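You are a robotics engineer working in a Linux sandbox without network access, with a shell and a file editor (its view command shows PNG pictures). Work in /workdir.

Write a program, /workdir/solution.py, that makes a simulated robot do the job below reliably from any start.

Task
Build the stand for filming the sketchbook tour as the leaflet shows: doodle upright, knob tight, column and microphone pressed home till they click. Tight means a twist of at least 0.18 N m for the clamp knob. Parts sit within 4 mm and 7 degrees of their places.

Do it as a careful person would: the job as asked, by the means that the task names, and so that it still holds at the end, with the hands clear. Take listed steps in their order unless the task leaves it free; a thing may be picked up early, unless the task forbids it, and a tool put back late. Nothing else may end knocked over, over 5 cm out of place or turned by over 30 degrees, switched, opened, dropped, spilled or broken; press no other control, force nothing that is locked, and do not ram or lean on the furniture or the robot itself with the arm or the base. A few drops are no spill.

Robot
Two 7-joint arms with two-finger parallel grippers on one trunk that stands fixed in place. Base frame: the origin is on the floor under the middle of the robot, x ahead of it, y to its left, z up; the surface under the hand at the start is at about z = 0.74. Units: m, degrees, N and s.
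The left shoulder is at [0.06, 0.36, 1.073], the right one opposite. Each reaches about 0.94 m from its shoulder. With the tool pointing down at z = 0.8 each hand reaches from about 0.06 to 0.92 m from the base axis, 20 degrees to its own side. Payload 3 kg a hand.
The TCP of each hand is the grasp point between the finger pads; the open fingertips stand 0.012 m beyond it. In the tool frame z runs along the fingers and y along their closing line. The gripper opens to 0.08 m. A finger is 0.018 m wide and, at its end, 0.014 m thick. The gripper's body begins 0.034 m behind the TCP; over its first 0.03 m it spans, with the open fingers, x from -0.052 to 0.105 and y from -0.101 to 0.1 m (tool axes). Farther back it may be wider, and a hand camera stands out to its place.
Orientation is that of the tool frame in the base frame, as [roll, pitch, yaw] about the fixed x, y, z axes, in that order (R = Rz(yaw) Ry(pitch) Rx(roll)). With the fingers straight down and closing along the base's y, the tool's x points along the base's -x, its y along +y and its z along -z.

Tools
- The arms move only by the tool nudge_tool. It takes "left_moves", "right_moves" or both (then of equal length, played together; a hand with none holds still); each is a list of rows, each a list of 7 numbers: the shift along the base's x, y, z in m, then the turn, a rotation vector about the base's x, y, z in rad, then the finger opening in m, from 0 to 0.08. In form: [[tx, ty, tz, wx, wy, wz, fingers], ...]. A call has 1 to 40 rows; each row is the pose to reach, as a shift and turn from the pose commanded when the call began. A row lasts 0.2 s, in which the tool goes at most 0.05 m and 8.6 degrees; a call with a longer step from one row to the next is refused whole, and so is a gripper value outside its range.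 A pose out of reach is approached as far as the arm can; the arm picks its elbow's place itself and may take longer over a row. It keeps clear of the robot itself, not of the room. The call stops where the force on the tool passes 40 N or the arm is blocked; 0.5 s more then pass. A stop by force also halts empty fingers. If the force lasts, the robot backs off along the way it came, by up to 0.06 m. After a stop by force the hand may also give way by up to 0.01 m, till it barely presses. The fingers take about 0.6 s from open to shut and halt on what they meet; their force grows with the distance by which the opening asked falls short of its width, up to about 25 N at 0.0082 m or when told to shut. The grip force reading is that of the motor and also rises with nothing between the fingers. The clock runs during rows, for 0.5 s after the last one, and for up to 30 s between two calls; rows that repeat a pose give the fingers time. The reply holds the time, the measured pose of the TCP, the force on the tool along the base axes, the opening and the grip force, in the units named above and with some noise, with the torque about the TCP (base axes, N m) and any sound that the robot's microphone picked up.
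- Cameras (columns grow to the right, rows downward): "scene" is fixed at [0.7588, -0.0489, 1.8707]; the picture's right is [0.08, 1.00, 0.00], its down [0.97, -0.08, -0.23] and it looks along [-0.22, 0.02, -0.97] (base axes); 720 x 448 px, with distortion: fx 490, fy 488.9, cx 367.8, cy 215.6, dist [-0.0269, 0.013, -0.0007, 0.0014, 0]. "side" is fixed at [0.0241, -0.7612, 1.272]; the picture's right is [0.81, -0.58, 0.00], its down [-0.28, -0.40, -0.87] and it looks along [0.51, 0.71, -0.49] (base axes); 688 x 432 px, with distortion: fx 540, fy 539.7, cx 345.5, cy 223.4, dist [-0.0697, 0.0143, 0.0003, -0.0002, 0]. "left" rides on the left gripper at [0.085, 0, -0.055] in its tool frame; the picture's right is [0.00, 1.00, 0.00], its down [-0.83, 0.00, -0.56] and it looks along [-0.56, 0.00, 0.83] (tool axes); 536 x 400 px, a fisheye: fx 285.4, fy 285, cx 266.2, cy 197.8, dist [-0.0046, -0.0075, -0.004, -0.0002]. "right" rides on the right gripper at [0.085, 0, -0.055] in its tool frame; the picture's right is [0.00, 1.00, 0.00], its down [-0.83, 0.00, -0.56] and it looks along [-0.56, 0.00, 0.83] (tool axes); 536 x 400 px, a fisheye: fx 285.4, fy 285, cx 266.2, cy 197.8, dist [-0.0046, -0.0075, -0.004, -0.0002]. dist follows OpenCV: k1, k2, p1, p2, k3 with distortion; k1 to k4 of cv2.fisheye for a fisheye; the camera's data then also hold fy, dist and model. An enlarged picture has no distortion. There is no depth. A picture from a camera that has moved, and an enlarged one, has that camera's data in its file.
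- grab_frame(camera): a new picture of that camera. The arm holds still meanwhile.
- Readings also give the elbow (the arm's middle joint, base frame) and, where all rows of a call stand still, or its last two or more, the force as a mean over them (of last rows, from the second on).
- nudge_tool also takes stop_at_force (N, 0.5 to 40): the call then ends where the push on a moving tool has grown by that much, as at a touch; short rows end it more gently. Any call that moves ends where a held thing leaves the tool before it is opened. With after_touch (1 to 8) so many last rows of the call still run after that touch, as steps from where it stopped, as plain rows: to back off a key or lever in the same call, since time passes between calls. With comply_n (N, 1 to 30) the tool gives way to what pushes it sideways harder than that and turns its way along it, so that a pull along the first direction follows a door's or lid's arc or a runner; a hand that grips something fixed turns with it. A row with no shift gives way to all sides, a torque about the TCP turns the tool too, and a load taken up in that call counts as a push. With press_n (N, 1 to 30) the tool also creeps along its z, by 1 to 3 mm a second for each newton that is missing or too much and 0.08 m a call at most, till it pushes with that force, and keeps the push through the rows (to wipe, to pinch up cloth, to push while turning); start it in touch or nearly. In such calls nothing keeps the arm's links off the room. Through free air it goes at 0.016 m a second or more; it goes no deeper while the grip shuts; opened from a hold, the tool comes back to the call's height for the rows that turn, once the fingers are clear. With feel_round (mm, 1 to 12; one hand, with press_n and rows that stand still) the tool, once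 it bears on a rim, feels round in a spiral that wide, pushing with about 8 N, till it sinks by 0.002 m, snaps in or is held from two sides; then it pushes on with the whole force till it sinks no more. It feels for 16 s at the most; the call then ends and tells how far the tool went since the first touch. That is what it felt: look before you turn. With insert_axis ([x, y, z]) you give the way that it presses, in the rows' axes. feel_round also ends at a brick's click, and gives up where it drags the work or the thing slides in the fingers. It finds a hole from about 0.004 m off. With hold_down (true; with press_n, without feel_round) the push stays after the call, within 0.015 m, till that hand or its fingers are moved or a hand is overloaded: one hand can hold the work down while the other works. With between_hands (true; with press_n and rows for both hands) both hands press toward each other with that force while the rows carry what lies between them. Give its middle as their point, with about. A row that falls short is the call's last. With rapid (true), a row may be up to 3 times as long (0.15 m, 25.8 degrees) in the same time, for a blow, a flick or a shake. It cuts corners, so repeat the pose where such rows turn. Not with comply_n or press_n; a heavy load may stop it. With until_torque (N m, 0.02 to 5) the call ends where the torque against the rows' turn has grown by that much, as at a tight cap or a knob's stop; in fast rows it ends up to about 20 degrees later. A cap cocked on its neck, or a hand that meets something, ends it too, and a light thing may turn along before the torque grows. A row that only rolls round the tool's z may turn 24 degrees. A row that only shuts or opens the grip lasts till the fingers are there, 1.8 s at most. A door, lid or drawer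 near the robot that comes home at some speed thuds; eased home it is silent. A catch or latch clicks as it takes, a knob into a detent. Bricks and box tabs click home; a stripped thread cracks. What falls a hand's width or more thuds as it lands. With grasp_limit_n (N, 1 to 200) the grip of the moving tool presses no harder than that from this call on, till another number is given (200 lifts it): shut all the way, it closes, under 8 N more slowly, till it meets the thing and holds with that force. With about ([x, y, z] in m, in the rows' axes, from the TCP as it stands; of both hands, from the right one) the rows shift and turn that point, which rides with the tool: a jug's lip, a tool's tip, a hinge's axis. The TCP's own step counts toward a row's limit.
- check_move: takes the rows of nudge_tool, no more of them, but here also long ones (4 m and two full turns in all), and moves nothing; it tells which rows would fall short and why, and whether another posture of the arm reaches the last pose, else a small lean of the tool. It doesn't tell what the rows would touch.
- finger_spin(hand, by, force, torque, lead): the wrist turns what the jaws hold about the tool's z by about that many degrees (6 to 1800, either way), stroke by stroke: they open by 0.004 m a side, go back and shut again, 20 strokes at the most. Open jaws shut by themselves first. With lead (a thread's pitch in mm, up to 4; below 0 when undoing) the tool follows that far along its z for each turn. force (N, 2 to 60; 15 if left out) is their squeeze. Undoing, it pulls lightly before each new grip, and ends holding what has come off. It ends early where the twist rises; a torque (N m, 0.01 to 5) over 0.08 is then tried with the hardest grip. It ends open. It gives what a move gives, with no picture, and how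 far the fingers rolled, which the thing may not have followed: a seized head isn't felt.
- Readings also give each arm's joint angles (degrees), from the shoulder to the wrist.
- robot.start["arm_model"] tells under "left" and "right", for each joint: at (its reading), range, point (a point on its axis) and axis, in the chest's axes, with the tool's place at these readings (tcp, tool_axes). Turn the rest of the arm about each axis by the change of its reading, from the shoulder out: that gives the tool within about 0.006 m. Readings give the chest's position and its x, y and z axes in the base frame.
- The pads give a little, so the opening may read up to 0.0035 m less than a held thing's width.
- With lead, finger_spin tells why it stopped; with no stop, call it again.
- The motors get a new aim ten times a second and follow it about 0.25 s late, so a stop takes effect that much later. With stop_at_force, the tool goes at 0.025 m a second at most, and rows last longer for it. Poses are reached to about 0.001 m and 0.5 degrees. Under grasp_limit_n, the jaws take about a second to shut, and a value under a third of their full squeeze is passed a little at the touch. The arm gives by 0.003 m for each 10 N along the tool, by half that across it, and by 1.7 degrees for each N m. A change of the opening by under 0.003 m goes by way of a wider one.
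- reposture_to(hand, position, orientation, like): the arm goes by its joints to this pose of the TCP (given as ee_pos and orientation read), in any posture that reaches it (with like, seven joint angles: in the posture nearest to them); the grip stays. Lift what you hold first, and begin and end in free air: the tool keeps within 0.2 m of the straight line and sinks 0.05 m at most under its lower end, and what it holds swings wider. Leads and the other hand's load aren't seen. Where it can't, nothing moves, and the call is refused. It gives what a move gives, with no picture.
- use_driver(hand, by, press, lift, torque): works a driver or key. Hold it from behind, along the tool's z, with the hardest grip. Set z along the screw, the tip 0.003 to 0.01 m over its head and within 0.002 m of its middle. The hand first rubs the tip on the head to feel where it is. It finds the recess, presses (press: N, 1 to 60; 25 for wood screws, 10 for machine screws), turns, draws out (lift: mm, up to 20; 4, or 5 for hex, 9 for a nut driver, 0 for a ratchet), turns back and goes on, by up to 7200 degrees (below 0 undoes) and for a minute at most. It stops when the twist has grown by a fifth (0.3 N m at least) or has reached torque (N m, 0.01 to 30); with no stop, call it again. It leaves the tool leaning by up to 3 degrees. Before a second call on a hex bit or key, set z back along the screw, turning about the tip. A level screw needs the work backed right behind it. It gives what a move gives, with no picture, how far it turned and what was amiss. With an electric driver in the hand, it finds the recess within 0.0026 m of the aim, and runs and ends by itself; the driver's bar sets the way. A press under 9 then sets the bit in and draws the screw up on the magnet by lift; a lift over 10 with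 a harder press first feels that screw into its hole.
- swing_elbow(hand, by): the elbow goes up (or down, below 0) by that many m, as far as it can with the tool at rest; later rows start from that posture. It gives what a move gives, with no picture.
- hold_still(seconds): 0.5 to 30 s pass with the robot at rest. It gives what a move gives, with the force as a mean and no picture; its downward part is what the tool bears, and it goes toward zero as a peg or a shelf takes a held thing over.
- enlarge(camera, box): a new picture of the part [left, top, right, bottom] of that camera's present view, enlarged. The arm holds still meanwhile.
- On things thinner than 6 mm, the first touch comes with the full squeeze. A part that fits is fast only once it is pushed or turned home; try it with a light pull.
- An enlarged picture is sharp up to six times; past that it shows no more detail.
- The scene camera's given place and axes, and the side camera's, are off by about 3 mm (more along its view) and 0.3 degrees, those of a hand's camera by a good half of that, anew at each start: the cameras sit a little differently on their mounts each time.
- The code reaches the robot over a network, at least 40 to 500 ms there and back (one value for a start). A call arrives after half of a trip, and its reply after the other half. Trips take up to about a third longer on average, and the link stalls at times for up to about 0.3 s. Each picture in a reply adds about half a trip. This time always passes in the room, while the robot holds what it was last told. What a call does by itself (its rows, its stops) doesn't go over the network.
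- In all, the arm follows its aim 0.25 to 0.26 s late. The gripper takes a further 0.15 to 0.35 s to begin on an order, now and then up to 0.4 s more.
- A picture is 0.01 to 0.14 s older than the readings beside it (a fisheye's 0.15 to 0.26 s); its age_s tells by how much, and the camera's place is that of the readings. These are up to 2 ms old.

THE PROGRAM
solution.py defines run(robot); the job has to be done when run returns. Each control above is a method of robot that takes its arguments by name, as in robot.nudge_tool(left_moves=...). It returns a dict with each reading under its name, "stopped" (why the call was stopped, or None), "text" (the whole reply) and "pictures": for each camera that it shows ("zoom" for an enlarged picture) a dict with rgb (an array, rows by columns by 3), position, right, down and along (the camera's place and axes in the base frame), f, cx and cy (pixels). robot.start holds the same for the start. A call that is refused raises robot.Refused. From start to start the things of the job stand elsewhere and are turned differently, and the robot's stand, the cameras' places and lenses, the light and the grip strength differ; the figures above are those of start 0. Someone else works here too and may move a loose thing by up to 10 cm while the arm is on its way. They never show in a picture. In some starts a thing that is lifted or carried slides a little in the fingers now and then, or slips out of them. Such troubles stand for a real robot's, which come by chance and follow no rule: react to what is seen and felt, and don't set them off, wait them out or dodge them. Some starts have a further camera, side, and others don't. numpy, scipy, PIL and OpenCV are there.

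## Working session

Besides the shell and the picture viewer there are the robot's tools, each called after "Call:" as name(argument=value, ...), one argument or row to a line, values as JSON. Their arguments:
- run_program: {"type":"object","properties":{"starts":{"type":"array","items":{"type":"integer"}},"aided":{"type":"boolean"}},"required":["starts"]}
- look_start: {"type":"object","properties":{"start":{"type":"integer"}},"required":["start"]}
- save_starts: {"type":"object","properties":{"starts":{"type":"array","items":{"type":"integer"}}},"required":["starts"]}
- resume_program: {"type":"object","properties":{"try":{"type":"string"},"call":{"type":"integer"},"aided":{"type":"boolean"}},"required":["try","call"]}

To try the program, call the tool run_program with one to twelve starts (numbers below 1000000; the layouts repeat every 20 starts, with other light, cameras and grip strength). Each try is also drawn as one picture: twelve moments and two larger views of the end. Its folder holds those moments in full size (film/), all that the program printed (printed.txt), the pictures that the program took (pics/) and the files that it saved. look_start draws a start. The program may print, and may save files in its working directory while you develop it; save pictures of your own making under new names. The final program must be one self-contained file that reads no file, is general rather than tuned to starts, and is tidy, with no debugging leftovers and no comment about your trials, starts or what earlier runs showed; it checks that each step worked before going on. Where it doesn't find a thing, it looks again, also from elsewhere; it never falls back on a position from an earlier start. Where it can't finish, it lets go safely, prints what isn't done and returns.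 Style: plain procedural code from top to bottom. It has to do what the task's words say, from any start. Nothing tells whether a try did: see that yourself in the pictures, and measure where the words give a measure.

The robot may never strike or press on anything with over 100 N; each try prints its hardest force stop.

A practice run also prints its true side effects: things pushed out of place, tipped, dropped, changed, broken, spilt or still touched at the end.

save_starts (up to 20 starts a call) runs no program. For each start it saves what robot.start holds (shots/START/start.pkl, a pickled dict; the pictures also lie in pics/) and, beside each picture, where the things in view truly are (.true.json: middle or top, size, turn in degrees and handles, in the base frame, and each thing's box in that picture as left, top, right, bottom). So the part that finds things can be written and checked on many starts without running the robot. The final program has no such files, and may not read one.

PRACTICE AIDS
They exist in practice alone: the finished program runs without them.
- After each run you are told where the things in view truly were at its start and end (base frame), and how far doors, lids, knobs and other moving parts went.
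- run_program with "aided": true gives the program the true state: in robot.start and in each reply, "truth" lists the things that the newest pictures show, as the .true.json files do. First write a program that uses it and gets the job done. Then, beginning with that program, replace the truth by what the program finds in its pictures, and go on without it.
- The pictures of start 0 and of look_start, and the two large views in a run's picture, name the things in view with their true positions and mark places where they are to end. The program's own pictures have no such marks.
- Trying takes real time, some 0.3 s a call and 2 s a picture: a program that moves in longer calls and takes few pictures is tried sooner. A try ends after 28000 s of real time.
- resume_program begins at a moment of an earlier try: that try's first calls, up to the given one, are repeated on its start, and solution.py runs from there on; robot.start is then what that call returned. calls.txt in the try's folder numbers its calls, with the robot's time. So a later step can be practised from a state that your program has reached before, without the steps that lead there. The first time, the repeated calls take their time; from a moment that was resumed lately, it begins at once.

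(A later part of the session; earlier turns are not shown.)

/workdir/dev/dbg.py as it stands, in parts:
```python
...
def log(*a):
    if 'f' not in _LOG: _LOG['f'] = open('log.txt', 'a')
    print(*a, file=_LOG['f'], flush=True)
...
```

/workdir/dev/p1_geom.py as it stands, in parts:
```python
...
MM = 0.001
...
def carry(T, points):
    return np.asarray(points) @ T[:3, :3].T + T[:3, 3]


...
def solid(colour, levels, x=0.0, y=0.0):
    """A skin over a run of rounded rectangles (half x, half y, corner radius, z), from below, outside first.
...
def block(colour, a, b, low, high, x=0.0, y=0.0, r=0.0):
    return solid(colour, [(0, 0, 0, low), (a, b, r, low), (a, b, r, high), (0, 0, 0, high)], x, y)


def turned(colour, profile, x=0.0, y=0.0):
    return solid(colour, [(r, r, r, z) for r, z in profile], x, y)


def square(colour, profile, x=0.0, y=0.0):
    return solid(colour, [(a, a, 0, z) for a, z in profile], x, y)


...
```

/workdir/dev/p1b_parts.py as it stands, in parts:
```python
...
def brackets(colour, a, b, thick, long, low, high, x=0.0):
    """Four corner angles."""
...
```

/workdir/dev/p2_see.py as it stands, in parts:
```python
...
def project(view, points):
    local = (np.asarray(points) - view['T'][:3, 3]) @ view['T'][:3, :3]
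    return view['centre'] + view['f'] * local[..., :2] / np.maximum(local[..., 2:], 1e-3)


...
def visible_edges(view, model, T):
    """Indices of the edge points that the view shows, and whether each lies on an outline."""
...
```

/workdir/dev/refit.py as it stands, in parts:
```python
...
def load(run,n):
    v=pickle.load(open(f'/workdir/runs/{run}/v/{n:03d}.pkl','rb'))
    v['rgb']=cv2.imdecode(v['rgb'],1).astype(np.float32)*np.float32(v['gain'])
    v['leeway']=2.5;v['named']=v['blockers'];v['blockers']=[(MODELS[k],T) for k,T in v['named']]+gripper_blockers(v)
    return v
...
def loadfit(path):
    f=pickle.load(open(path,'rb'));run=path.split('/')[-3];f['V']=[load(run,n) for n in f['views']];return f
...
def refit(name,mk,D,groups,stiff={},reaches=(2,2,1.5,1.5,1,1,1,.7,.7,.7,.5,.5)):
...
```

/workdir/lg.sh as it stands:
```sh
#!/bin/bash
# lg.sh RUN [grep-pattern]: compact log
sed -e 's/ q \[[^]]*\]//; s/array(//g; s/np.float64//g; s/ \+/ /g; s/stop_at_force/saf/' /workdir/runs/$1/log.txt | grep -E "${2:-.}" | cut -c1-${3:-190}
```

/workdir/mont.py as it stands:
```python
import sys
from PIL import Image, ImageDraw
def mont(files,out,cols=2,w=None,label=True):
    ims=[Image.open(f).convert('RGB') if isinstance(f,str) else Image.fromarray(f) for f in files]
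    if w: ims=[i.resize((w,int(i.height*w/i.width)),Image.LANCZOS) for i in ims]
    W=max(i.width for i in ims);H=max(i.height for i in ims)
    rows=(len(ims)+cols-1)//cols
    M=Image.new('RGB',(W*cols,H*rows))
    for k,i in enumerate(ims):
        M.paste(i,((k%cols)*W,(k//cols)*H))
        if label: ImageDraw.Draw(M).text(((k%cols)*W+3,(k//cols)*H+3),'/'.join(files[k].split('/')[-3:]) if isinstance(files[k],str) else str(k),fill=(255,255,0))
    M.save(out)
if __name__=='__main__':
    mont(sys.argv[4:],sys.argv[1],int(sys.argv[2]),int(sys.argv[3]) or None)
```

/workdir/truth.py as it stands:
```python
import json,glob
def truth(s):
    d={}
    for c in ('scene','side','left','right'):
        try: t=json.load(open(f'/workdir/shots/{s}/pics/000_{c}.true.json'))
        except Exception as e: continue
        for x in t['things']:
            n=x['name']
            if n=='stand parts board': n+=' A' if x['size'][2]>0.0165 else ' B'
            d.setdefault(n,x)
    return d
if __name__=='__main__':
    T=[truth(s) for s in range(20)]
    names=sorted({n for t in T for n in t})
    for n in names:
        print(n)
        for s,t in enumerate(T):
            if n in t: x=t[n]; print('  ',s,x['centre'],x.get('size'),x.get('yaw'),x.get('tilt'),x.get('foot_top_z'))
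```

View /workdir/runs/010_start1/film.png

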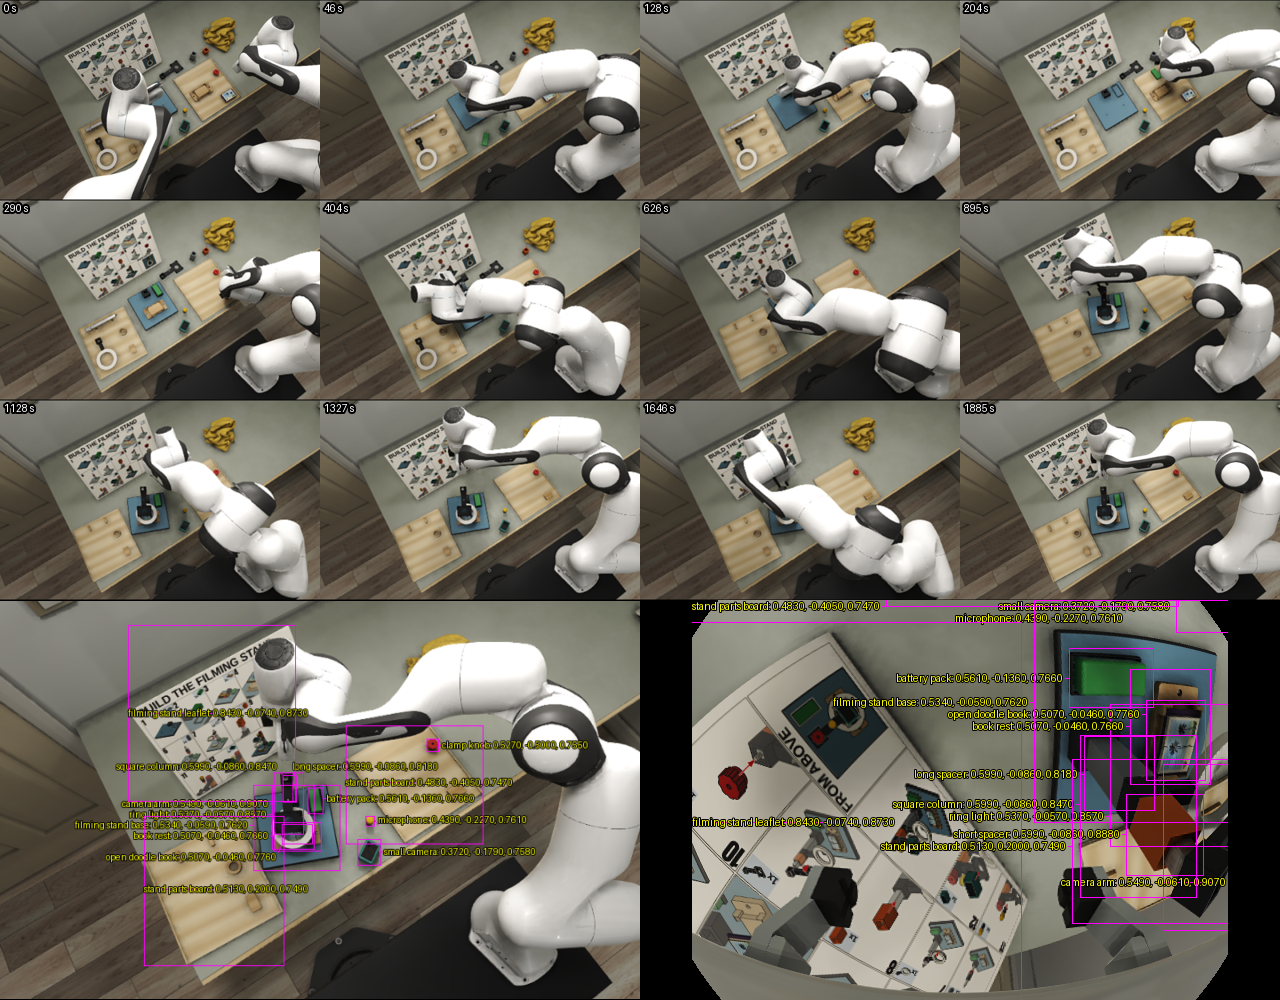

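```bash
cd /workdir && ./lg.sh 010_start1 '.' 230 | sed -n '131,420p' | grep -v '^sight' | grep -vE 'refresh_neigh|take_stock' | sed -e "s/{'saf': \([0-9]*\), 'comply_n': 30}/f\1/; s/'stopped': //; s/stopped in row \([0-9]*\) ([a-z]* hand): touch on the row.*/T\1/; s/nudge //" | awk '/=====/{c++} c<4' | cut -c1-170 | sed -n '1,175p'
```

```text
 #121 t213.0 r 8 f6 [ 579.3 -399.7 818.7 0.4 0.1 0.1] F [-0.5, -0.4, 0.4] o 0.0441 
 #122 t216.3 r 14 f6 [ 579.5 -399.9 768.5 -0.1 0.2 -0.5] F [-0.5, -0.6, -0.7] o 0.0441 
fit pick_up battery v [123] x1 score 0.83 moved [-0.88 0.22 0.37] [-0.02 -0.94 -0.13] err [-1.4 0.5 1.6] 0.0s
 #124 t218.0 r 3 [ 579.4 -399.9 769. -0.1 0.2 -0.5] F [1.1, 0.4, 0.0] o 0.0292 
 #125 t221.1 r 13 f12 [ 579. -399.6 813.8 -0.1 0.2 -0.4] F [0.2, 0.0, -0.9] o 0.0292 
 #127 t224.2 r 12 [ 616. -162.7 800.3 -0.3 0.1 -0.2] F [-0.3, -0.5, -0.9] o 0.0292 
fit check_grip battery v [128] x1 score 0.82 moved [0.14 0.2 0.02] [ 0.05 -0.7 0.06] err [-0.1 0.5 1.8] 0.0s
fit refit_parent base v [129] x1 score 0.68 moved [-1.06 -0.62 0.1 ] [-0.04 -0.05 -0.43] err [0.7 0.4 1.3] 0.1s
 #130 t226.1 r 5 f6 [ 611.8 -165.2 788.1 -0.8 0.2 0.9] F [-0.1, 0.0, -0.8] o 0.0292 
 #131 t227.1 r 2 f6 [ 612.5 -164.5 788.7 -0.9 -0.2 0.9] F [0.0, 0.1, -0.4] o 0.0292 
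 over [ 0.2 0.2 11.4] [-0.2 0.1 -0.1]
 #132 t228.4 r 8 f7 [ 612. -164.8 784.5 -0.9 -0.3 0.9] F [-0.8, -1.6, 0.4] o 0.0292 {"T4
 over [-0.3 -0.1 7.2] [-0.3 0.1 -0.1]
 #133 t230.1 r 6 f7 [ 611.5 -164.7 779.4 -1. -0.2 0.5] F [-0.8, -0.9, -0.6] o 0.0292 {"T6
 over [-0.6 -0. 2.1] [-0.2 -0.3 -0.2]
 #134 t231.3 r 4 f7 [ 611.4 -164.7 779.2 -1.1 -0.1 0.2] F [-1.1, 1.0, 1.0] o 0.0292 {"T4
 over [-0.6 0. 1.9] [-0.1 -0.6 -0.3]
 #135 t233.0 r 3 [ 611.4 -164.7 779.2 -1.1 -0.1 0.2] F [0.0, 0.8, 0.0] o 0.0372 
 #136 t235.8 r 11 f6 [ 611.8 -164.9 819.1 -1.1 0. 0.2] F [0.2, -0.6, -0.8] o 0.0372 
fit sits_well battery v [137] x1 score 0.93 moved [-0.61 0.16 1.95] [-0. 0.39 -0.29] err [0.3 0.6 1.7] 0.0s
===== rest at call 137 cpu 230
plan rest ('right', 'stand', 'cost 1.9', 'tcp', [ 0., 0., 19.]), 'pick', [90., 5., -0.]), 'place', [89., -0., 0.]), 'fall', (0.0)) 0.5s
 #139 t240.2 r 16 [ 554.4 -376.5 871.9 89.8 4.8 -0.4] F [0.8, 0.6, 0.0] o 0.0798 
fit recognise rest v [140] x4 score 0.62 moved [0.63 0.16 3.23] [-4.69 -0.32 -0.1 ] err [0.4 0. 0.4] 0.3s
fit recognise rest v [140] x8 score 0.62 moved [ 0.76 0.41 -2.02] [9.09 0.29 0.05] err [ 0.5 -0.2 1.1] 0.6s
plan rest ('right', 'stand', 'cost 1.0', 'tcp', [ 0., 0., 16.]), 'pick', [90., 0., -1.]), 'place', [89., -0., 0.]), 'fall', (0.0)) 0.1s
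 #142 t243.2 r 5 [ 476.6 -363.1 835.7 89.7 -0.1 -0.7] F [0.2, 0.2, 0.3] o 0.072 
fit recognise rest v [140, 143] x4 score 0.68 moved [ 0.16 -0.05 0.42] [ 0.13 0.32 -0.04] err [ 0.6 -0. 0.8] 0.7s
plan rest ('right', 'stand', 'cost 0.2', 'tcp', [ 0., 0., 14.]), 'pick', [90., 0., -0.]), 'place', [89., -0., 0.]), 'fall', (0.0)) 0.1s
 #144 t245.2 r 3 [ 476.8 -363. 835.7 89.7 -0.1 -0.7] F [-0.8, -0.2, 0.3] o 0.072 
 #145 t247.3 r 8 f6 [ 478.3 -365. 810.7 89.7 0.1 -0.2] F [-0.5, -0.9, 0.7] o 0.072 
 #146 t250.7 r 14 f6 [ 479. -365. 760.6 89.7 0.1 -0.2] F [0.5, 0.3, -0.9] o 0.072 
fit pick_up rest v [147] x1 score 0.76 moved [-0.44 -0.14 0.55] [0.02 0.21 0.02] err [ 0.2 -0.1 1.4] 0.1s
 #148 t252.4 r 3 [ 478.9 -364.9 761. 89.3 0.3 -0.4] F [-0.3, 0.8, 0.3] o 0.0569 
 #149 t255.6 r 13 f12 [ 478.4 -364.8 805. 89.2 0.4 -0.4] F [0.1, -1.3, 0.0] o 0.0569 
 #151 t259.2 r 15 [524.5 -97.1 793.9 89.5 -0.1 -0.2] F [0.5, 0.1, 0.3] o 0.0569 
fit check_grip rest v [152] x1 score 0.74 moved [ 0.74 -0.24 -0.85] [-0.15 -0.43 -0.12] err [-0.3 -0.8 0.8] 0.1s
fit refit_parent base v [153] x1 score 0.51 moved [-0.12 -0.75 0.12] [ 0.03 0. -0.59] err [ 0.5 -0.4 1.4] 0.1s
 #154 t261.2 r 5 f6 [ 527.4 -100.9 781.5 88.5 -0.5 0.1] F [0.9, -0.7, -0.2] o 0.0569 
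 over [ 0. -0.1 12.4] [-0.1 0.2 0.1]
 #155 t263.3 r 9 f7 [ 527.6 -101.4 770.8 88.5 -0.3 -0.1] F [-0.5, -0.6, 0.0] o 0.0569 {"T8
 over [ 0.3 -0.5 1.7] [ 0.1 -0. 0.1]
 #156 t264.6 r 3 [ 527.7 -101.4 770.7 88.5 -0.3 -0.1] F [-0.5, 0.5, -0.1] o 0.0653 
 #157 t267.4 r 11 f6 [ 528. -101.6 810.7 88.5 -0.3 -0.1] F [0.4, 0.1, -0.7] o 0.0653 
fit sits_well rest v [158] x1 score 0.78 moved [ 0.17 -0.25 0.61] [ 0.26 -0.1 0.18] err [-0.3 0.1 0.6] 0.1s
===== book at call 158 cpu 233
plan book ('right', 'stand', 'cost 1.7', 'tcp', [-0. , 0. , 9.8]), 'pick', [-91., 0., 4.]), 'place', [89., -0., 0.]), 'fall', (0.0)) 0.1s
 #160 t273.1 r 24 [ 478.6 -433.9 862.2 -71.1 0.5 3.5] F [0.5, -0.5, -0.4] o 0.0797 
 #161 t274.6 r 5 [ 472.6 -478.1 869.4 -90.7 0.3 4.5] F [0.0, 0.7, -0.1] o 0.0797 
fit recognise book v [162] x4 score 0.62 moved [-0.84 1.33 -0.07] [-0.76 -4.09 0.53] err [0. 0.9 0.7] 0.2s
fit recognise book v [162] x8 score 0.48 moved [-3.18 0.83 -7.43] [12.09 -7.67 1.45] err [-1.9 0.4 -0.7] 0.4s
plan book ('right', 'stand', 'cost 4.1', 'tcp', [ 0. , -0.7, 6.5]), 'pick', [-90., 7., -0.]), 'place', [-91., 7., -0.]), 'fall', (0.0)) 0.3s
 #164 t277.3 r 5 [ 382.2 -483.3 834.6 -90.1 7.2 -0.1] F [0.9, -0.2, -0.3] o 0.0629 
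fit recognise book v [162, 165] x4 score 0.67 moved [ 0.71 -0.17 1.1 ] [ 0.91 -0.55 -0.16] err [0.7 0.8 1.8] 0.4s
plan book ('right', 'stand', 'cost 4.1', 'tcp', [ 0. , -0.7, 6.5]), 'pick', [-90., 8., -1.]), 'place', [-91., 7., -0.]), 'fall', (0.0)) 0.3s
 #166 t279.3 r 3 [ 382.4 -483.2 834.6 -90.1 7.2 -0.1] F [0.4, -0.2, 0.6] o 0.0629 
 #167 t281.2 r 7 f6 [ 383.2 -482.1 812.2 -90.6 8.2 -0.7] F [-0.6, -0.1, 0.3] o 0.0629 
 #168 t284.6 r 14 f6 [ 383.7 -475. 763.2 -90.5 8.2 -0.7] F [-0.1, -0.2, 0.2] o 0.0629 
fit pick_up book v [169] x1 score 0.65 moved [-0.46 -0.43 -0.1 ] [-0.52 0.38 0.05] err [0.2 0.3 1.7] 0.0s
 #170 t286.8 r 3 [ 383.6 -474.9 763.1 -90.2 8.2 -0.6] F [-0.1, 0.3, 0.2] o 0.0481 
 #171 t289.9 r 13 f12 [ 383.6 -474.8 808.5 -90.2 8.2 -0.6] F [0.0, -0.2, -0.3] o 0.0481 
 #173 t294.6 r 20 [ 527.6 -103.4 798.4 -91.4 7.2 -0.3] F [0.4, -0.2, 0.1] o 0.0481 
fit check_grip book v [174] x1 score 0.58 moved [-0.81 0.74 0.54] [-0.17 -0.54 0.08] err [ 0.3 -0.4 0.6] 0.1s
fit check_grip book v [174] x12 score 0.59 moved [-0.76 0.77 0.48] [-0.17 -0.47 0.11] err [ 0.4 -0.4 0.6] 1.2s
fit refit_parent rest v [175] x1 score 0.69 moved [1.1 0.02 0.03] [0. 0. 0.12] err [0.7 0.4 0. ] 0.1s
 #176 t297.6 r 4 f6 [ 527.7 -101. 787.3 -91.4 8.1 0.5] F [0.4, 0.2, 0.3] o 0.0481 
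 #177 t298.6 r 2 f6 [ 528.5 -101.9 787.5 -91.4 7.8 0. ] F [0.4, 1.1, -0.2] o 0.0481 
 #178 t299.5 r 2 f6 [ 527.5 -101.3 788.1 -91.3 8.2 -0.3] F [-0.1, 1.6, 0.0] o 0.0481 
 over [-0.4 0.3 7.9] [ 0.2 -0.3 -0.1]
 #179 t301.1 r 6 f7 [ 527. -101.4 780.9 -91.3 8.2 -0.2] F [1.4, -0.6, 0.6] o 0.0481 {"T5
 over [-0.9 0.2 0.7] [ 0.2 -0.2 -0.1]
 #180 t302.6 r 3 [ 527. -101.3 781. -91.3 8.2 -0.3] F [-0.1, -0.5, -0.1] o 0.0561 
 #181 t305.6 r 12 f6 [ 527.3 -107.4 820.2 -91.3 8.2 -0.3] F [0.7, 0.3, -0.2] o 0.0561 
fit sits_well book v [182] x1 score 0.68 moved [-0.35 0.74 0.44] [ 1.28 -0.72 0.28] err [1.3 0.1 0.8] 0.0s
===== column at call 182 cpu 237
plan column ('left', 'stand', 'cost 6.1', 'tcp', [ 0. , 2.6, 91.5]), 'pick', [-93., 30., -2.]), 'place', [-91., -60., 2.]), 'fall', (0.0)) 0.2s
 #184 t310.1 r 18 [ 268.4 -616.3 1099.1 -30.2 -0.2 -0.1] F [0.4, -0.3, -0.9] o 0.0561 
 #186 t315.4 l 23 [531.8 118.7 855.7 -93.5 30.2 -2.5] F [0.1, -0.4, 0.2] o 0.08 
fit recognise column v [187] x4 score 0.77 moved [ 1.75 1.37 -5.39] [3.79 0.32 1.55] err [ 3.4 2.5 -7.2] 0.2s
plan column ('left', 'stand', 'cost 7.7', 'tcp', [-0. , 5.2, 78. ]), 'pick', [-92., 34., -1.]), 'place', [-91., -60., 2.]), 'fall', (0.0)) 0.7s
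 #189 t318.2 l 5 [618.5 143.6 824. -92.1 34.2 -1.3] F [0.1, 0.1, 0.2] o 0.0297 
fit recognise column v [187, 190] x4 score 0.66 moved [-3.81 -2.86 8.82] [-4.3 -1.31 -1.95] err [-0.5 -0.4 1.6] 0.4s
plan column ('left', 'stand', 'cost 6.1', 'tcp', [ 0. , 2.6, 91.5]), 'pick', [-94., 30., -3.]), 'place', [-91., -60., 2.]), 'fall', (0.0)) 0.1s
 #192 t320.0 l 3 [610.2 129.8 834. -93.3 29.6 -3.4] F [0.3, -0.3, 0.6] o 0.0297 
fit recognise column v [187, 190, 193] x4 score 0.64 moved [-0.09 0.13 0.1 ] [-0.01 -0.47 -0.05] err [-0.5 -0.3 1.7] 0.6s
fit recognise column v [187, 190, 193] x8 score 0.64 moved [ 0.36 6.05 -0.17] [-13.76 0.33 -0.49] err [-0.5 -0.3 1.4] 1.2s
plan column ('left', 'stand', 'cost 6.1', 'tcp', [ 0. , 2.6, 91.5]), 'pick', [-93., 30., -4.]), 'place', [-91., -60., 2.]), 'fall', (0.0)) 0.1s
 #194 t323.3 l 3 [610.3 129.8 833.9 -93.3 29.7 -3.4] F [-0.5, -0.7, 0.3] o 0.0297 
 #195 t325.5 l 8 f6 [611.3 143.5 810. -93.8 29.6 -3.7] F [0.0, -0.8, 0.0] o 0.0297 
 #196 t326.4 l 2 f6 [611.9 142.7 809.7 -93.4 30. -4.3] F [0.3, 0.0, 0.1] o 0.0297 
 #197 t327.3 l 2 f6 [612. 142.7 811.2 -93.3 30. -4.2] F [0.5, 0.0, -0.7] o 0.0297 
 #198 t330.7 l 14 f6 [615.6 168.4 766.4 -93.3 29.8 -4. ] F [-0.6, -0.6, -0.4] o 0.0297 
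fit pick_up column v [199] x1 score 0.74 moved [-0.36 0.11 0.52] [-0.1 0.03 0.14] err [-0.9 -0.2 1.9] 0.1s
 #200 t332.6 l 3 [615.7 168.5 766.7 -93.4 29.3 -3.7] F [-0.9, 0.7, 0.0] o 0.0157 
 #201 t335.8 l 13 f12 [615.5 168. 812. -93.4 29.3 -3.8] F [-0.6, 0.6, -1.5] o 0.0157 
 #203 t340.6 l 21 [ 628.8 -103.3 891.1 -91.9 -59.8 1.7] F [0.1, 0.2, -1.0] o 0.0157 
fit check_grip column v [204] x1 score 0.71 moved [-0.26 -0.21 -1.23] [-0. 1.2 -0.08] err [-0.5 2. 0.1] 0.1s
fit refit_parent base v [205] x1 score 0.29 moved [-0.08 1.42 -0.03] [ 0.04 -0.02 -1.15] err [0.5 1. 1.4] 0.1s
 #206 t342.4 l 4 f6 [ 628.1 -102.3 880.3 -92.4 -60.8 3. ] F [0.7, 0.7, -1.2] o 0.0157 
 #207 t343.4 l 2 f6 [ 628.2 -102.2 879.9 -92.7 -61. 2.7] F [0.0, -0.2, -0.7] o 0.0157 
 over [-0.2 0.5 30.4] [ 0.1 -0.1 0. ]
 #208 t345.0 l 18 f7 [ 628.7 -102.8 874.3 -92.6 -61. 2.8] F [0.0, 0.2, -0.4] o 0.0157 {"T6
 over [ 0.3 -0.1 24.8] [ 0.1 -0. 0. ]
 #209 t346.1 l 15 f7 [ 628.9 -102.4 873.7 -92.6 -60.9 2.8] F [-0.2, 0.4, 0.2] o 0.0157 {"T3
 over [ 0.5 0.5 24.1] [ 0.2 -0. 0. ]
 #210 t347.5 l 15 f7 [ 629. -101.5 871.8 -92.6 -60.6 2.8] F [-0.3, 1.3, -0.7] o 0.0157 {"T4
 over [ 0.5 1.8 22.2] [0.5 0. 0.1]
 #211 t348.7 l 14 f7 [ 628.8 -101.3 871. -92.6 -60.7 2.8] F [-0.5, -0.1, -0.6] o 0.0157 {"T4
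 over [ 0.2 1.9 21.4] [0.4 0.1 0.1]
 #212 t349.9 l 13 f7 [ 628.5 -101. 870.5 -92.6 -60.7 2.8] F [-0.9, 0.0, 0.6] o 0.0157 {"T4
 over [-0.1 2.2 20.9] [0.4 0.1 0.1]
 #213 t353.4 l 10 {'press_n': 10, 'insert_axis': [0, 0, -1], 'feel_round': 3} [ 627.6 -100.1 848.2 -92.7 -60.7 3. ] F [-1.0, -0.7, 0.8] o 0.0157 {'stopped in row 10 (left
 over [-1.2 3. -1.4] [ 0.4 0.1 -0.1]
 #214 t355.6 l 8 {'press_n': 15, 'insert_axis': [0, 0, -1]} [ 627.7 -100.2 848.2 -92.8 -60.8 3. ] F [-4.3, 2.8, 13.7] o 0.0157 
 #215 t358.0 l 3 [ 627.6 -100.2 848.2 -92.8 -60.8 3. ] F [-0.4, 0.7, -0.4] o 0.0227 
 #216 t360.9 l 12 f6 [629.3 -65.1 868. -92.8 -60.8 3. ] F [0.1, 0.1, 0.7] o 0.0227 
fit sits_well column v [217] x1 score 0.71 moved [-1.39 -0.33 0.94] [-0.06 -0.42 1.75] err [-0.2 -0.6 2.5] 0.1s
```

```bash
cd /workdir && cat > lg.sh <<'EOF'
#!/bin/bash
# lg.sh RUN [grep-pattern] [width]: compact log
sed -e 's/ q \[[^]]*\]//; s/array(//g; s/np.float64//g; s/ \+/ /g; s/stop_at_force/saf/' -e "s/{'saf': \([0-9.]*\), 'comply_n': 30}/f\1/; s/'stopped': //; s/.stopped in row \([0-9]*\) ([a-z]* hand): touch on the row[^'\"]*'s[^\"]*\"/T\1/; s/nudge //; s/'insert_axis': \[0, 0, -1\]//; s/\[ /[/g; s/ \]/]/g; s/ [0-9.]*s$//" /workdir/runs/$1/log.txt | grep -E "${2:-.}" | cut -c1-${3:-190}
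EOF
./lg.sh 010_start1 . 210 | awk '/===== long spacer/{c=1} c' | grep -v '^sight' | grep -vE 'refresh_neigh|take_stock|recognise|^plan|f6 ' | sed -n '1,95p'
```

```text
===== long spacer at call 217 cpu 242
 #219 t367.2 l 26 [268.1 618.3 1103.4 30.2 -0.3 0.1] F [-0.5, -0.1, -0.9] o 0.0227 
 #221 t373.5 r 28 [565. -405.3 881.9 116. -40.6 -19.6] F [-0.6, -0.5, 0.3] o 0.0799 
 #224 t375.4 r 5 [650. -394.1 855.4 115.6 -40.5 -19.7] F [0.0, -0.6, 0.1] o 0.0401 
 #226 t377.0 r 3 [649.9 -394.1 855.5 115.6 -40.5 -19.7] F [-0.1, 0.2, -0.1] o 0.0401 
fit pick_up long spacer v [229] x1 score 0.76 moved [-0.51 0.25 -0.2] [0.27 0.08 -0.05] err [0.1 0.7 2.]
 #230 t384.0 r 3 [673.5 -439.2 802.2 115.6 -40.3 -19.4] F [-0.2, -0.6, -0.1] o 0.0255 
 #231 t387.1 r 13 f12 [673.5 -439.4 847.3 115.6 -40.3 -19.3] F [-0.2, 0.9, 0.3] o 0.0255 
 #233 t392.4 r 23 [628. -98.3 1013.4 87.2 -44.9 2.] F [0.1, 0.2, 0.7] o 0.0255 
fit check_grip long spacer v [234] x1 score 0.79 moved [-0.01 -0.07 0.14] [-0.1 -0.06 -0.08] err [-0.1 1. 1.6]
fit refit_parent column v [235] x1 score 0.52 moved [-0.6 1.12 -0.] [0.03 0.01 0.06] err [0.5 0.9 1.6]
 over [-0.7 0.2 153.] [0.1 0. -0.3]
 #238 t403.5 r 40 f7 [627.6 -97.4 850.5 87.2 -44.9 2.] F [0.6, -0.2, 1.4] o 0.0255 {T40, 'stopped in row 40 (right hand)': "touch on the row's line, as far along as the tool got"}
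 over [-0. 0. 0.6] [0.1 -0. -0.2]
 #239 t405.1 r 3 [627.7 -97.4 850.5 87.1 -44.8 2.2] F [-0.7, -0.3, -0.4] o 0.0324 
fit sits_well long spacer v [241] x1 score 0.89 moved [-0.04 0.59 -0.35] [0.01 -0.03 -0.36] err [0.5 1.5 0.8]
===== ring light at call 241 cpu 243
 #243 t412.9 r 20 [466.3 151.8 866.2 176.4 -0.7 -15.] F [-0.1, -0.8, 0.2] o 0.0801 
 #246 t415.0 r 5 [483.7 227.8 833.5 176.4 -0.6 -14.9] F [1.1, -0.5, 0.0] o 0.0302 
 #248 t416.8 r 3 [483.7 227.8 833.6 176.4 -0.5 -14.9] F [0.7, -0.3, -0.5] o 0.0302 
fit pick_up ring light v [252] x1 score 0.57 moved [-0.06 -0.13 0.04] [-0.15 0.55 0.06] err [0.9 0.1 3.2]
 #253 t425.0 r 3 [502.9 228.4 763. 175.9 -0.9 -15.4] F [1.3, -0.3, 0.5] o 0.0153 
 #254 t428.2 r 13 f12 [502.4 228.6 808.4 175.9 -0.9 -15.4] F [0.1, 0.4, -0.7] o 0.0153 
 #256 t433.4 r 23 [587.5 -101.7 967. 177.3 -0.7 -15.2] F [-0.3, 1.0, -0.8] o 0.0153 
fit check_grip ring light v [257] x1 score 0.55 moved [-0.69 0.06 0.06] [-0.02 -0.8 0.06] err [1.6 0.6 3.]
fit check_grip ring light v [257] x12 score 0.57 moved [-0.8 0.09 0.24] [0.01 -0.75 0.04] err [1.6 0.6 2.8]
fit refit_parent column v [258] x1 score 0.70 moved [1.26 -0.15 -0.] [0. -0. -0.04] err [1.8 0.7 1.6]
 over [-0.3 -0.2 93.1] [-0.2 0.1 -0.2]
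 #261 t443.1 r 25 f7 [589.3 -101.8 864.9 177.3 -0.9 -15.8] F [-1.0, -0.4, 0.8] o 0.0153 {T25, 'stopped in row 25 (right hand)': "touch on the row's line, as far along as the tool got"}
 over [0.1 -0.6 1.4] [-0.2 -0. -0.2]
 #262 t444.7 r 3 [589.3 -101.8 864.9 177.3 -0.9 -15.7] F [0.2, -1.2, 0.2] o 0.0231 
fit sits_well ring light v [264] x1 score 0.41 moved [-0.62 -0.54 -1.06] [-0.45 -1.28 -0.27] err [0.8 -0.7 2.1]
 #266 t453.6 r 27 [554. -106.6 944. 49.9 0.1 0.] F [-0.1, 1.2, -0.2] o 0.0796 
 #269 t457.7 r 17 [553.7 -90.7 946. -49.9 -0.2 0.1] F [-0.7, -0.1, -0.1] o 0.0796 
fit sits_well ring light v [264, 267, 270] x3 score 0.51 moved [-1.31 0.11 -3.65] [0.7 -1.95 0.03] err [0.2 -0.4 0.9]
===== short spacer at call 270 cpu 248
 #272 t463.3 r 19 [587.2 -538.8 880.1 -83.5 0.4 -0.3] F [-0.7, -0.1, 0.7] o 0.0796 
 #275 t465.3 r 5 [669.9 -529.1 846.4 -84.1 -0. 0.2] F [0.3, -0.4, 0.1] o 0.0397 
 #277 t467.0 r 3 [669.8 -529.1 846.5 -84.1 -0. 0.2] F [0.5, 0.0, 0.1] o 0.0397 
fit pick_up short spacer v [280] x1 score 0.78 moved [-0.54 0.09 -0.16] [-0.19 -0.07 0.38] err [0.8 0.9 1.2]
 #281 t474.0 r 3 [668.4 -530. 771.8 -83.6 0.4 -0.1] F [-0.6, -0.7, -0.9] o 0.0254 
 #282 t477.1 r 13 f12 [668.5 -529.5 816.8 -83.6 0.4 -0.1] F [-0.1, 1.4, 0.6] o 0.0254 
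 #284 t484.1 r 31 [629.6 -119.4 1022.5 80.2 0.4 0.] F [0.3, 0.6, 0.6] o 0.0254 
 #285 t485.6 r 5 [629.5 -102.9 983.6 87.6 -0.2 0.] F [-0.3, -0.2, -0.7] o 0.0254 
fit check_grip short spacer v [286] x1 score 0.93 moved [0.25 -0.12 -0.18] [0.04 -0.45 -0.06] err [-0.4 -1.2 2.3]
fit refit_parent column v [287] x1 score 0.56 moved [-1.03 0.02 -0.] [-0. -0.01 0.08] err [0.8 0.8 1.6]
 over [-0. -0.3 70.8] [0.2 0. 0.2]
 #289 t491.5 r 18 f7 [627.8 -103.7 906.9 87.6 -0.3 0.2] F [-3.1, -2.7, 2.4] o 0.0254 
 over [0.1 -0.7 6.] [0.1 0.1 0.2]
 #290 t493.5 r 3 [627.7 -103.8 906.8 87.5 -0.4 0.2] F [0.1, 0.2, 0.1] o 0.0326 
fit sits_well short spacer v [292] x1 score 0.89 moved [-0.54 -1.08 1.09] [0.16 -1.23 -0.25] err [0.2 -0.4 1.7]
===== arm at call 292 cpu 249
 #294 t502.9 r 25 [603.7 -326. 986.7 -71.2 0.4 0.] F [0.8, 0.8, 0.8] o 0.0798 
 #295 t505.0 r 8 [602.4 -345.7 867. -84.8 0. -0.4] F [0.5, -0.4, 0.3] o 0.0798 
 #298 t507.6 r 5 [675.9 -334.3 828.9 -85.3 -0. 0.2] F [0.9, 0.8, -0.5] o 0.0798 
 #300 t510.2 r 3 [675.8 -334.4 828.9 -85.3 -0. 0.2] F [-0.1, -0.6, 0.3] o 0.0798 
fit pick_up arm v [303] x1 score 0.68 moved [-0.02 -0.06 0.55] [0.38 -0.2 0.13] err [0.9 1.9 2.]
 #304 t517.8 r 3 [681. -335.8 755.7 -85.3 -0.4 0.5] F [0.0, 0.8, 0.7] o 0.0651 
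 #305 t520.9 r 13 f12 [680.8 -335.7 800.7 -85.3 -0.5 0.5] F [0.4, 0.6, -1.7] o 0.0651 
 #307 t528.1 r 31 [528.5 -191. 1006.9 73.9 -0.4 0.4] F [0.2, -0.7, -0.3] o 0.0651 
 #308 t532.6 r 20 [527.1 -101.7 967.1 177.4 0.3 0.3] F [-0.3, 0.8, 0.0] o 0.0651 
fit check_grip arm v [309] x1 score 0.62 moved [0.98 0.2 -0.81] [-0.16 0.78 0.12] err [1.1 0.1 1.9]
fit check_grip arm v [309] x12 score 0.64 moved [1.04 0.22 -0.46] [-0.13 0.51 0.09] err [1.2 0.1 1.5]
fit refit_parent column v [310] x1 score 0.40 moved [0.64 -0.7 0.] [0. 0. 0.] err [1.4 0. 1.6]
 over [0.3 -0.7 36.5] [-0.3 -0.2 -0.3]
 #312 t540.6 r 21 f7 [528.3 -99.5 918.7 177.3 -0.1 0.4] F [-0.5, -0.1, 0.7] o 0.0651 
 over [0.8 -0.6 -0.4] [-0.3 -0.4 -0.3]
 #313 t542.2 r 3 [528.4 -99.4 917.5 177.3 0.2 0.8] F [0.7, 0.2, 0.4] o 0.0729 
fit sits_well arm v [315] x1 score 0.36 moved [-0.06 -0.22 0.73] [-0.16 -0.5 -0.33] err [1.5 -0.8 4.9]
 #317 t550.2 r 21 [565.4 -108.1 1001.8 50.3 -0. 0.1] F [-0.6, -0.6, -0.7] o 0.0799 
 #320 t554.4 r 17 [566.7 -93.4 1000.3 -50.2 -0. -0.1] F [0.3, 0.5, -0.3] o 0.0799 
fit sits_well arm v [315, 318, 321] x3 score 0.51 moved [-1.6 0.45 -2.53] [0.52 -4.76 0.09] err [0.7 -0.4 0.9]
SETBACK the arm does not sit in its place
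 #322 t559.6 r 17 f8 [566.2 -93.4 1060.2 -50.1 -0. -0.1] F [-0.2, -0.5, -0.1] o 0.0799 
 #324 t563.9 r 18 [266.6 -619. 1101.2 -30.1 0.1 0.1] F [-0.4, 0.8, 0.6] o 0.0799 
 #335 t569.7 r 18 [581.9 -105.9 963.8 -0. 0.1 25.] F [0.7, -0.7, 0.1] o 0.0799 
 #336 t570.9 r 3 [578.2 -100.9 966.7 -0.1 0.1 25.] F [0.0, -0.4, 0.7] o 0.0799 
 #339 t585.6 r 17 [547.7 -142.1 903.1 60.1 0.4 -0.] F [1.8, 3.1, 9.4] o 0.0797 
fit look_round arm v [337, 340] x14 score 0.10 moved [11.88 23.14 2.67] [14.03 -2.64 3.35] err [93.8 9.2 -141.3]
 #342 t593.7 r 24 [545.5 -57.2 896.8 -59.9 -0.1 1.] F [0.3, 0.2, 2.6] o 0.0799 
fit look_round arm v [337, 343] x14 score 0.17 moved [8.38 -1.52 8.13] [-9.28 -2.19 -0.64] err [89.3 -15.4 -134.8]
 #345 t599.7 r 16 [577.5 -101. 963. -0.2 0.7 24.9] F [-0.3, -1.3, 0.3] o 0.0798 
 #348 t615.7 r 17 [546.7 -146.4 900.1 59.8 -0.2 -0.1] F [-0.6, 0.6, 0.0] o 0.0799 
fit look_round arm v [346, 349] x12 score 0.09 moved [-62.2 1.7 -2.85] [-2.5 10.54 -179.54] err [10.6 -10.9 -144.9]
 #351 t623.3 r 24 [549.1 -57.6 899.5 -59.6 -0.1 0.2] F [0.4, 0.6, -0.2] o 0.0798 
fit look_round arm v [346, 352] x12 score 0.17 moved [-64.71 1.23 3.09] [-0.76 9.53 179.15] err [8.1 -11.4 -139.]
 #354 t629.4 r 16 [565. -80.8 964.3 -0.2 0.2 24.6] F [0.0, 0.3, -0.2] o 0.0798 
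 #357 t642.3 r 17 [537.4 -122.5 900.9 60. -0.3 0.3] F [0.6, 0.8, -0.8] o 0.0798 
fit look_round arm v [355, 358] x8 score 0.13 moved [-67.45 2.78 -10.43] [-0.13 7.86 174.] err [16.3 -4. -155.4]
 #360 t648.4 r 20 [531.6 -38.6 895.7 -60. -0.4 0.] F [-3.1, -3.7, -1.4] o 0.0799 
fit look_round arm v [355, 361] x8 score 0.16 moved [-81.95 -9.05 9.25] [16.39 -5.46 -178.73] err [20.8 -61.8 -142.8]
 #363 t654.6 r 20 [585.7 -258.1 854.9 0.1 0.1 25.3] F [-0.3, 0.1, 0.0] o 0.0798 
 #366 t677.9 r 14 [544.9 -283.7 850.6 60. 0.2 0.1] F [-0.2, 0.0, 0.2] o 0.0798 
fit look_round arm v [364, 367] x4 score 0.08 moved [2.46 6.71 3.41] [4.75 -1.24 -1.5] err [37.4 -87. -156.5]
 #369 t683.2 r 20 [545.4 -236.2 851.5 -60.1 0.1 0.2] F [0.2, -0.5, -0.3] o 0.0798 
```

```bash
cd /workdir/runs/010_start1/v && ls | grep -E 'arm|ring' | grep jpg | head -30; cd /workdir && python3 mont.py /tmp/m.png 3 520 runs/010_start1/v/{299_recognise_arm,309_check_grip_arm,315_sits_well_arm,321_sits_well_arm,264_sits_well_ringlight,270_sits_well_ringlight}.jpg
```

```text
244_recognise_ringlight.jpg
247_recognise_ringlight.jpg
252_pick_up_ringlight.jpg
257_check_grip_ringlight.jpg
264_sits_well_ringlight.jpg
270_sits_well_ringlight.jpg
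296_recognise_arm.jpg
299_recognise_arm.jpg
303_pick_up_arm.jpg
309_check_grip_arm.jpg
315_sits_well_arm.jpg
321_sits_well_arm.jpg
340_look_round_arm.jpg
343_look_round_arm.jpg
349_look_round_arm.jpg
352_look_round_arm.jpg
358_look_round_arm.jpg
361_look_round_arm.jpg
367_look_round_arm.jpg
370_look_round_arm.jpg
376_look_round_arm.jpg
394_look_round_arm.jpg
397_look_round_arm.jpg
403_look_round_arm.jpg
406_look_round_arm.jpg
412_look_round_arm.jpg
415_look_round_arm.jpg
424_look_round_arm.jpg
442_look_round_arm.jpg
445_look_round_arm.jpg
```

View /tmp/m.png

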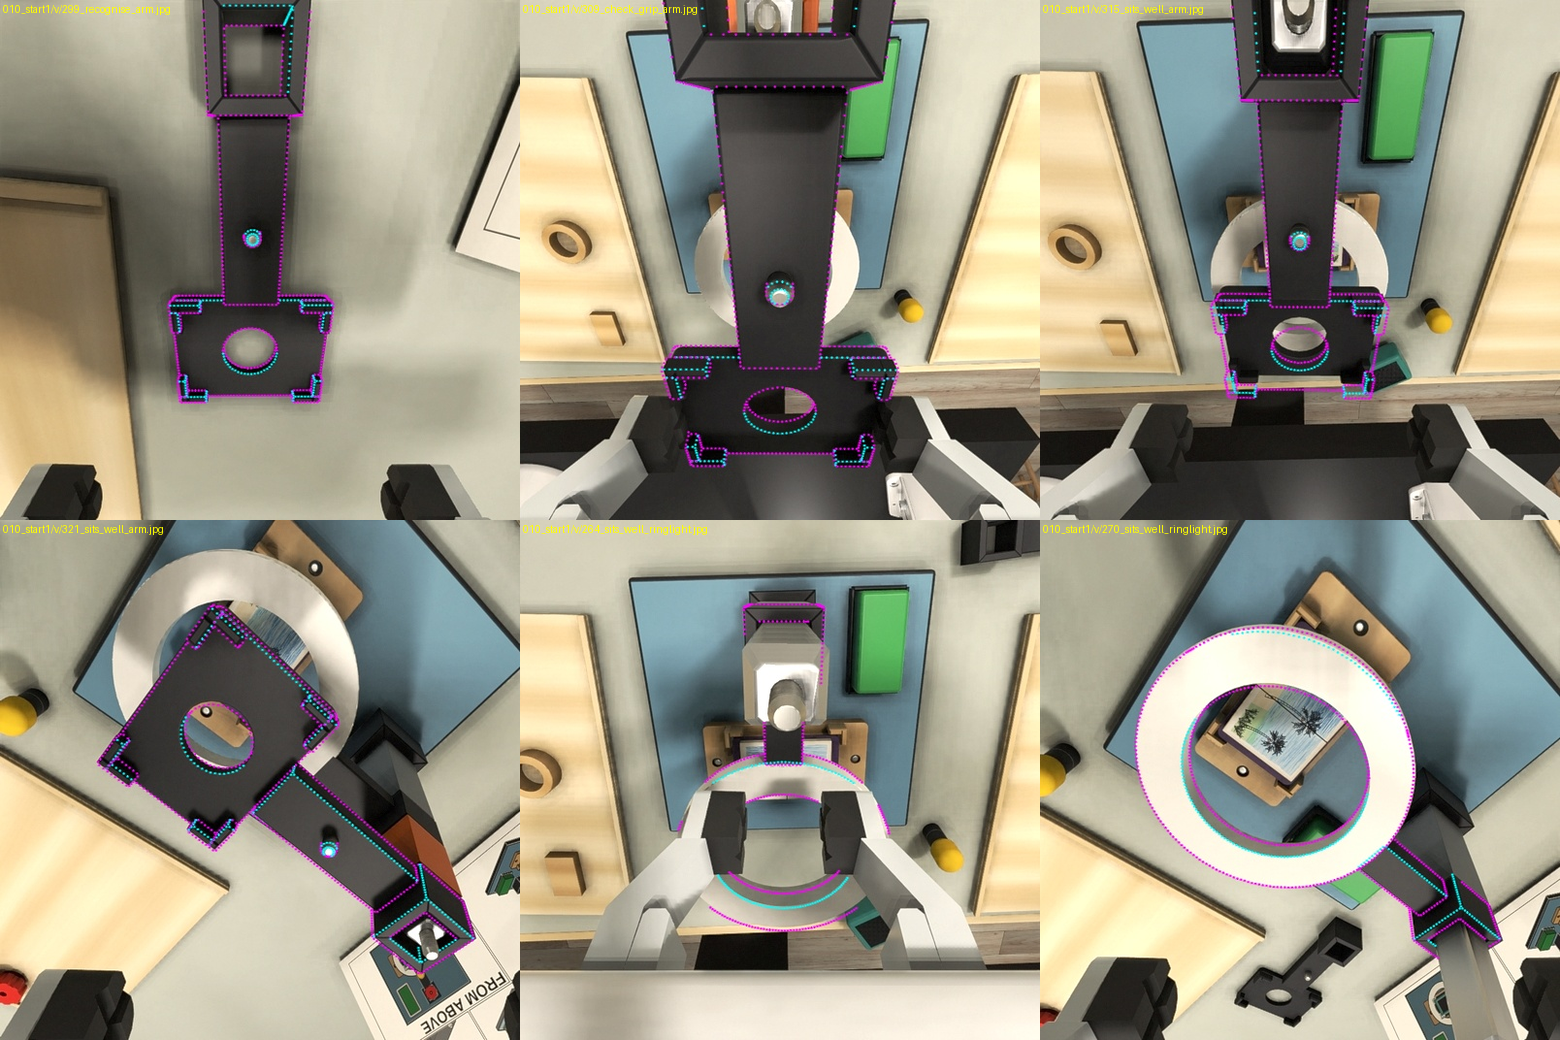

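```bash
cd /workdir && cat dev/off.py && cat > /tmp/ra.py <<'EOF'
exec(open('/workdir/dev/refit.py').read())
R='/workdir/runs/010_start1/v/'
def mk(d):
    return [square(['black','black','black','hole'], [(d.hole, 0), (d.out, 0), (d.out, d.h), (d.hole, d.h), (d.hole, 0)]), block('black', 31, d.bw, 0, d.bh, -44), turned('steel', [(d.pr, d.bh), (d.pr, d.pt - 1.5), (d.pr-1, d.pt), (0, d.pt)], d.px, 0),
            solid('black', [(d.r, d.r, d.r, 0), (d.a, d.b, 2, 0), (d.a, d.b, 2, d.th), (d.r, d.r, d.r, d.th),(d.r, d.r, d.r, 0)], d.tx),
            *brackets('black', d.ba, d.bb, d.bt, d.bl, d.th, d.bz, d.tx)]
D=dict(hole=8.7,out=13,h=22,bw=10.8,bh=9.7,pr=2.9,pt=16.3,px=-48,r=12.2,a=24.8,b=32.8,th=5,tx=-100,ba=24.8,bb=32.8,bt=3.3,bl=12.3,bz=10)
G=[]
f=loadfit(R+'299_recognise_arm.fit');G.append((f['V']+[load('010_start1',303)],f['T'],(3,3,3,2,2,2)))
f=loadfit(R+'321_sits_well_arm.fit');G.append((f['V'],f['T'],(3,3,3,2,2,2)))
f=loadfit(R+'309_check_grip_arm.fit');G.append((f['V'],f['T'],(1,1,1,1,1,1)))
m,G=refit('arm',mk,D,G)
ims=[]
for e in G[:2]:
  for v in e[0]:
    p=project(v,carry(e[1],np.array([-48,0,13])*MM)).astype(int)
    im=np.ascontiguousarray((255*np.clip(v['rgb']/255,0,1)**0.6).astype(np.uint8))
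    r=45;c=cv2.resize(cv2.getRectSubPix(im,(2*r,2*r),tuple(map(float,p))),None,fx=4,fy=4,interpolation=cv2.INTER_CUBIC)
    idx,out=visible_edges(v,m,e[1])
    for q in project(v,carry(e[1],m['points'][idx])): cv2.circle(c,tuple(((q-p+r-.5)*4+1.5).round().astype(int)),1,(255,0,255),-1)
    ims.append(c[...,::-1])
cv2.imwrite('/tmp/m.png',np.vstack([np.hstack(ims[:3]),np.hstack(ims[3:6])]))
EOF
OMP_NUM_THREADS=1 python3 /tmp/ra.py
```

```text
import sys,pickle,glob,time;sys.path.insert(0,'/workdir')
from mont import mont
from truth import truth
for f in ('p1_geom','p1b_parts','p2_see'): exec(open(f'/workdir/dev/{f}.py').read())
NAMES={'base':'filming stand base','battery':'battery pack','rest':'book rest','book':'open doodle book','column':'square column','long spacer':'long spacer','ring light':'ring light','short spacer':'short spacer','arm':'camera arm','knob':'clamp knob','microphone':'microphone','camera':'small camera','left board':'stand parts board A','right board':'stand parts board B','leaflet':'filming stand leaflet'}
def true_pose(s,n,M):
    t=truth(s%20).get(NAMES[n])
    if t is None: return None
    if n=='column': return pose(t['centre'],(0,0,truth(s%20)['stand parts board A']['yaw']+90))@pose(turn=(90,0,0))@pose(-M[n]['middle'])
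    return pose(t['centre'],(0,0,t['yaw']+90))@pose(-M[n]['middle']*[1,1,0]-[0,0,t['size'][2]/2])
def overlay(view,items,gam=0.8,r=10):
    im=np.ascontiguousarray((255*np.clip(view['rgb']/255,0,1)**gam).astype(np.uint8))
    for model,T in items:
        idx,out=visible_edges(view,model,T)
        for p,o in zip(project(view,carry(T,model['points'][idx])),out): cv2.circle(im,(int(p[0]*16),int(p[1]*16)),r,(255,0,255) if o else (0,255,255),-1,cv2.LINE_AA,4)
    return im
arm rms 0.199 {'hole': 8.85, 'out': 13.03, 'h': 22.24, 'bw': 10.81, 'bh': 9.99, 'pr': 2.96, 'pt': 16.53, 'px': -48.24, 'r': 12.46, 'a': 25.2, 'b': 33.38, 'th': 4.41, 'tx': -100.91, 'ba': 24.56, 'bb': 32.56, 'bt': 2.13, 'bl': 12.37, 'bz': 10.03}
  moved [-0.17  0.09  0.16] [0.29 0.07 0.19] z 741.3 score [0.64 0.69 0.64]
  moved [ 0.59  0.19 -0.6 ] [0.34 0.3  0.14] z 907.3 score [0.46 0.55 0.62]
  moved [ 0.07 -0.06 -0.27] [-0.17  0.05  0.  ] z 953.5 score [0.63]
```

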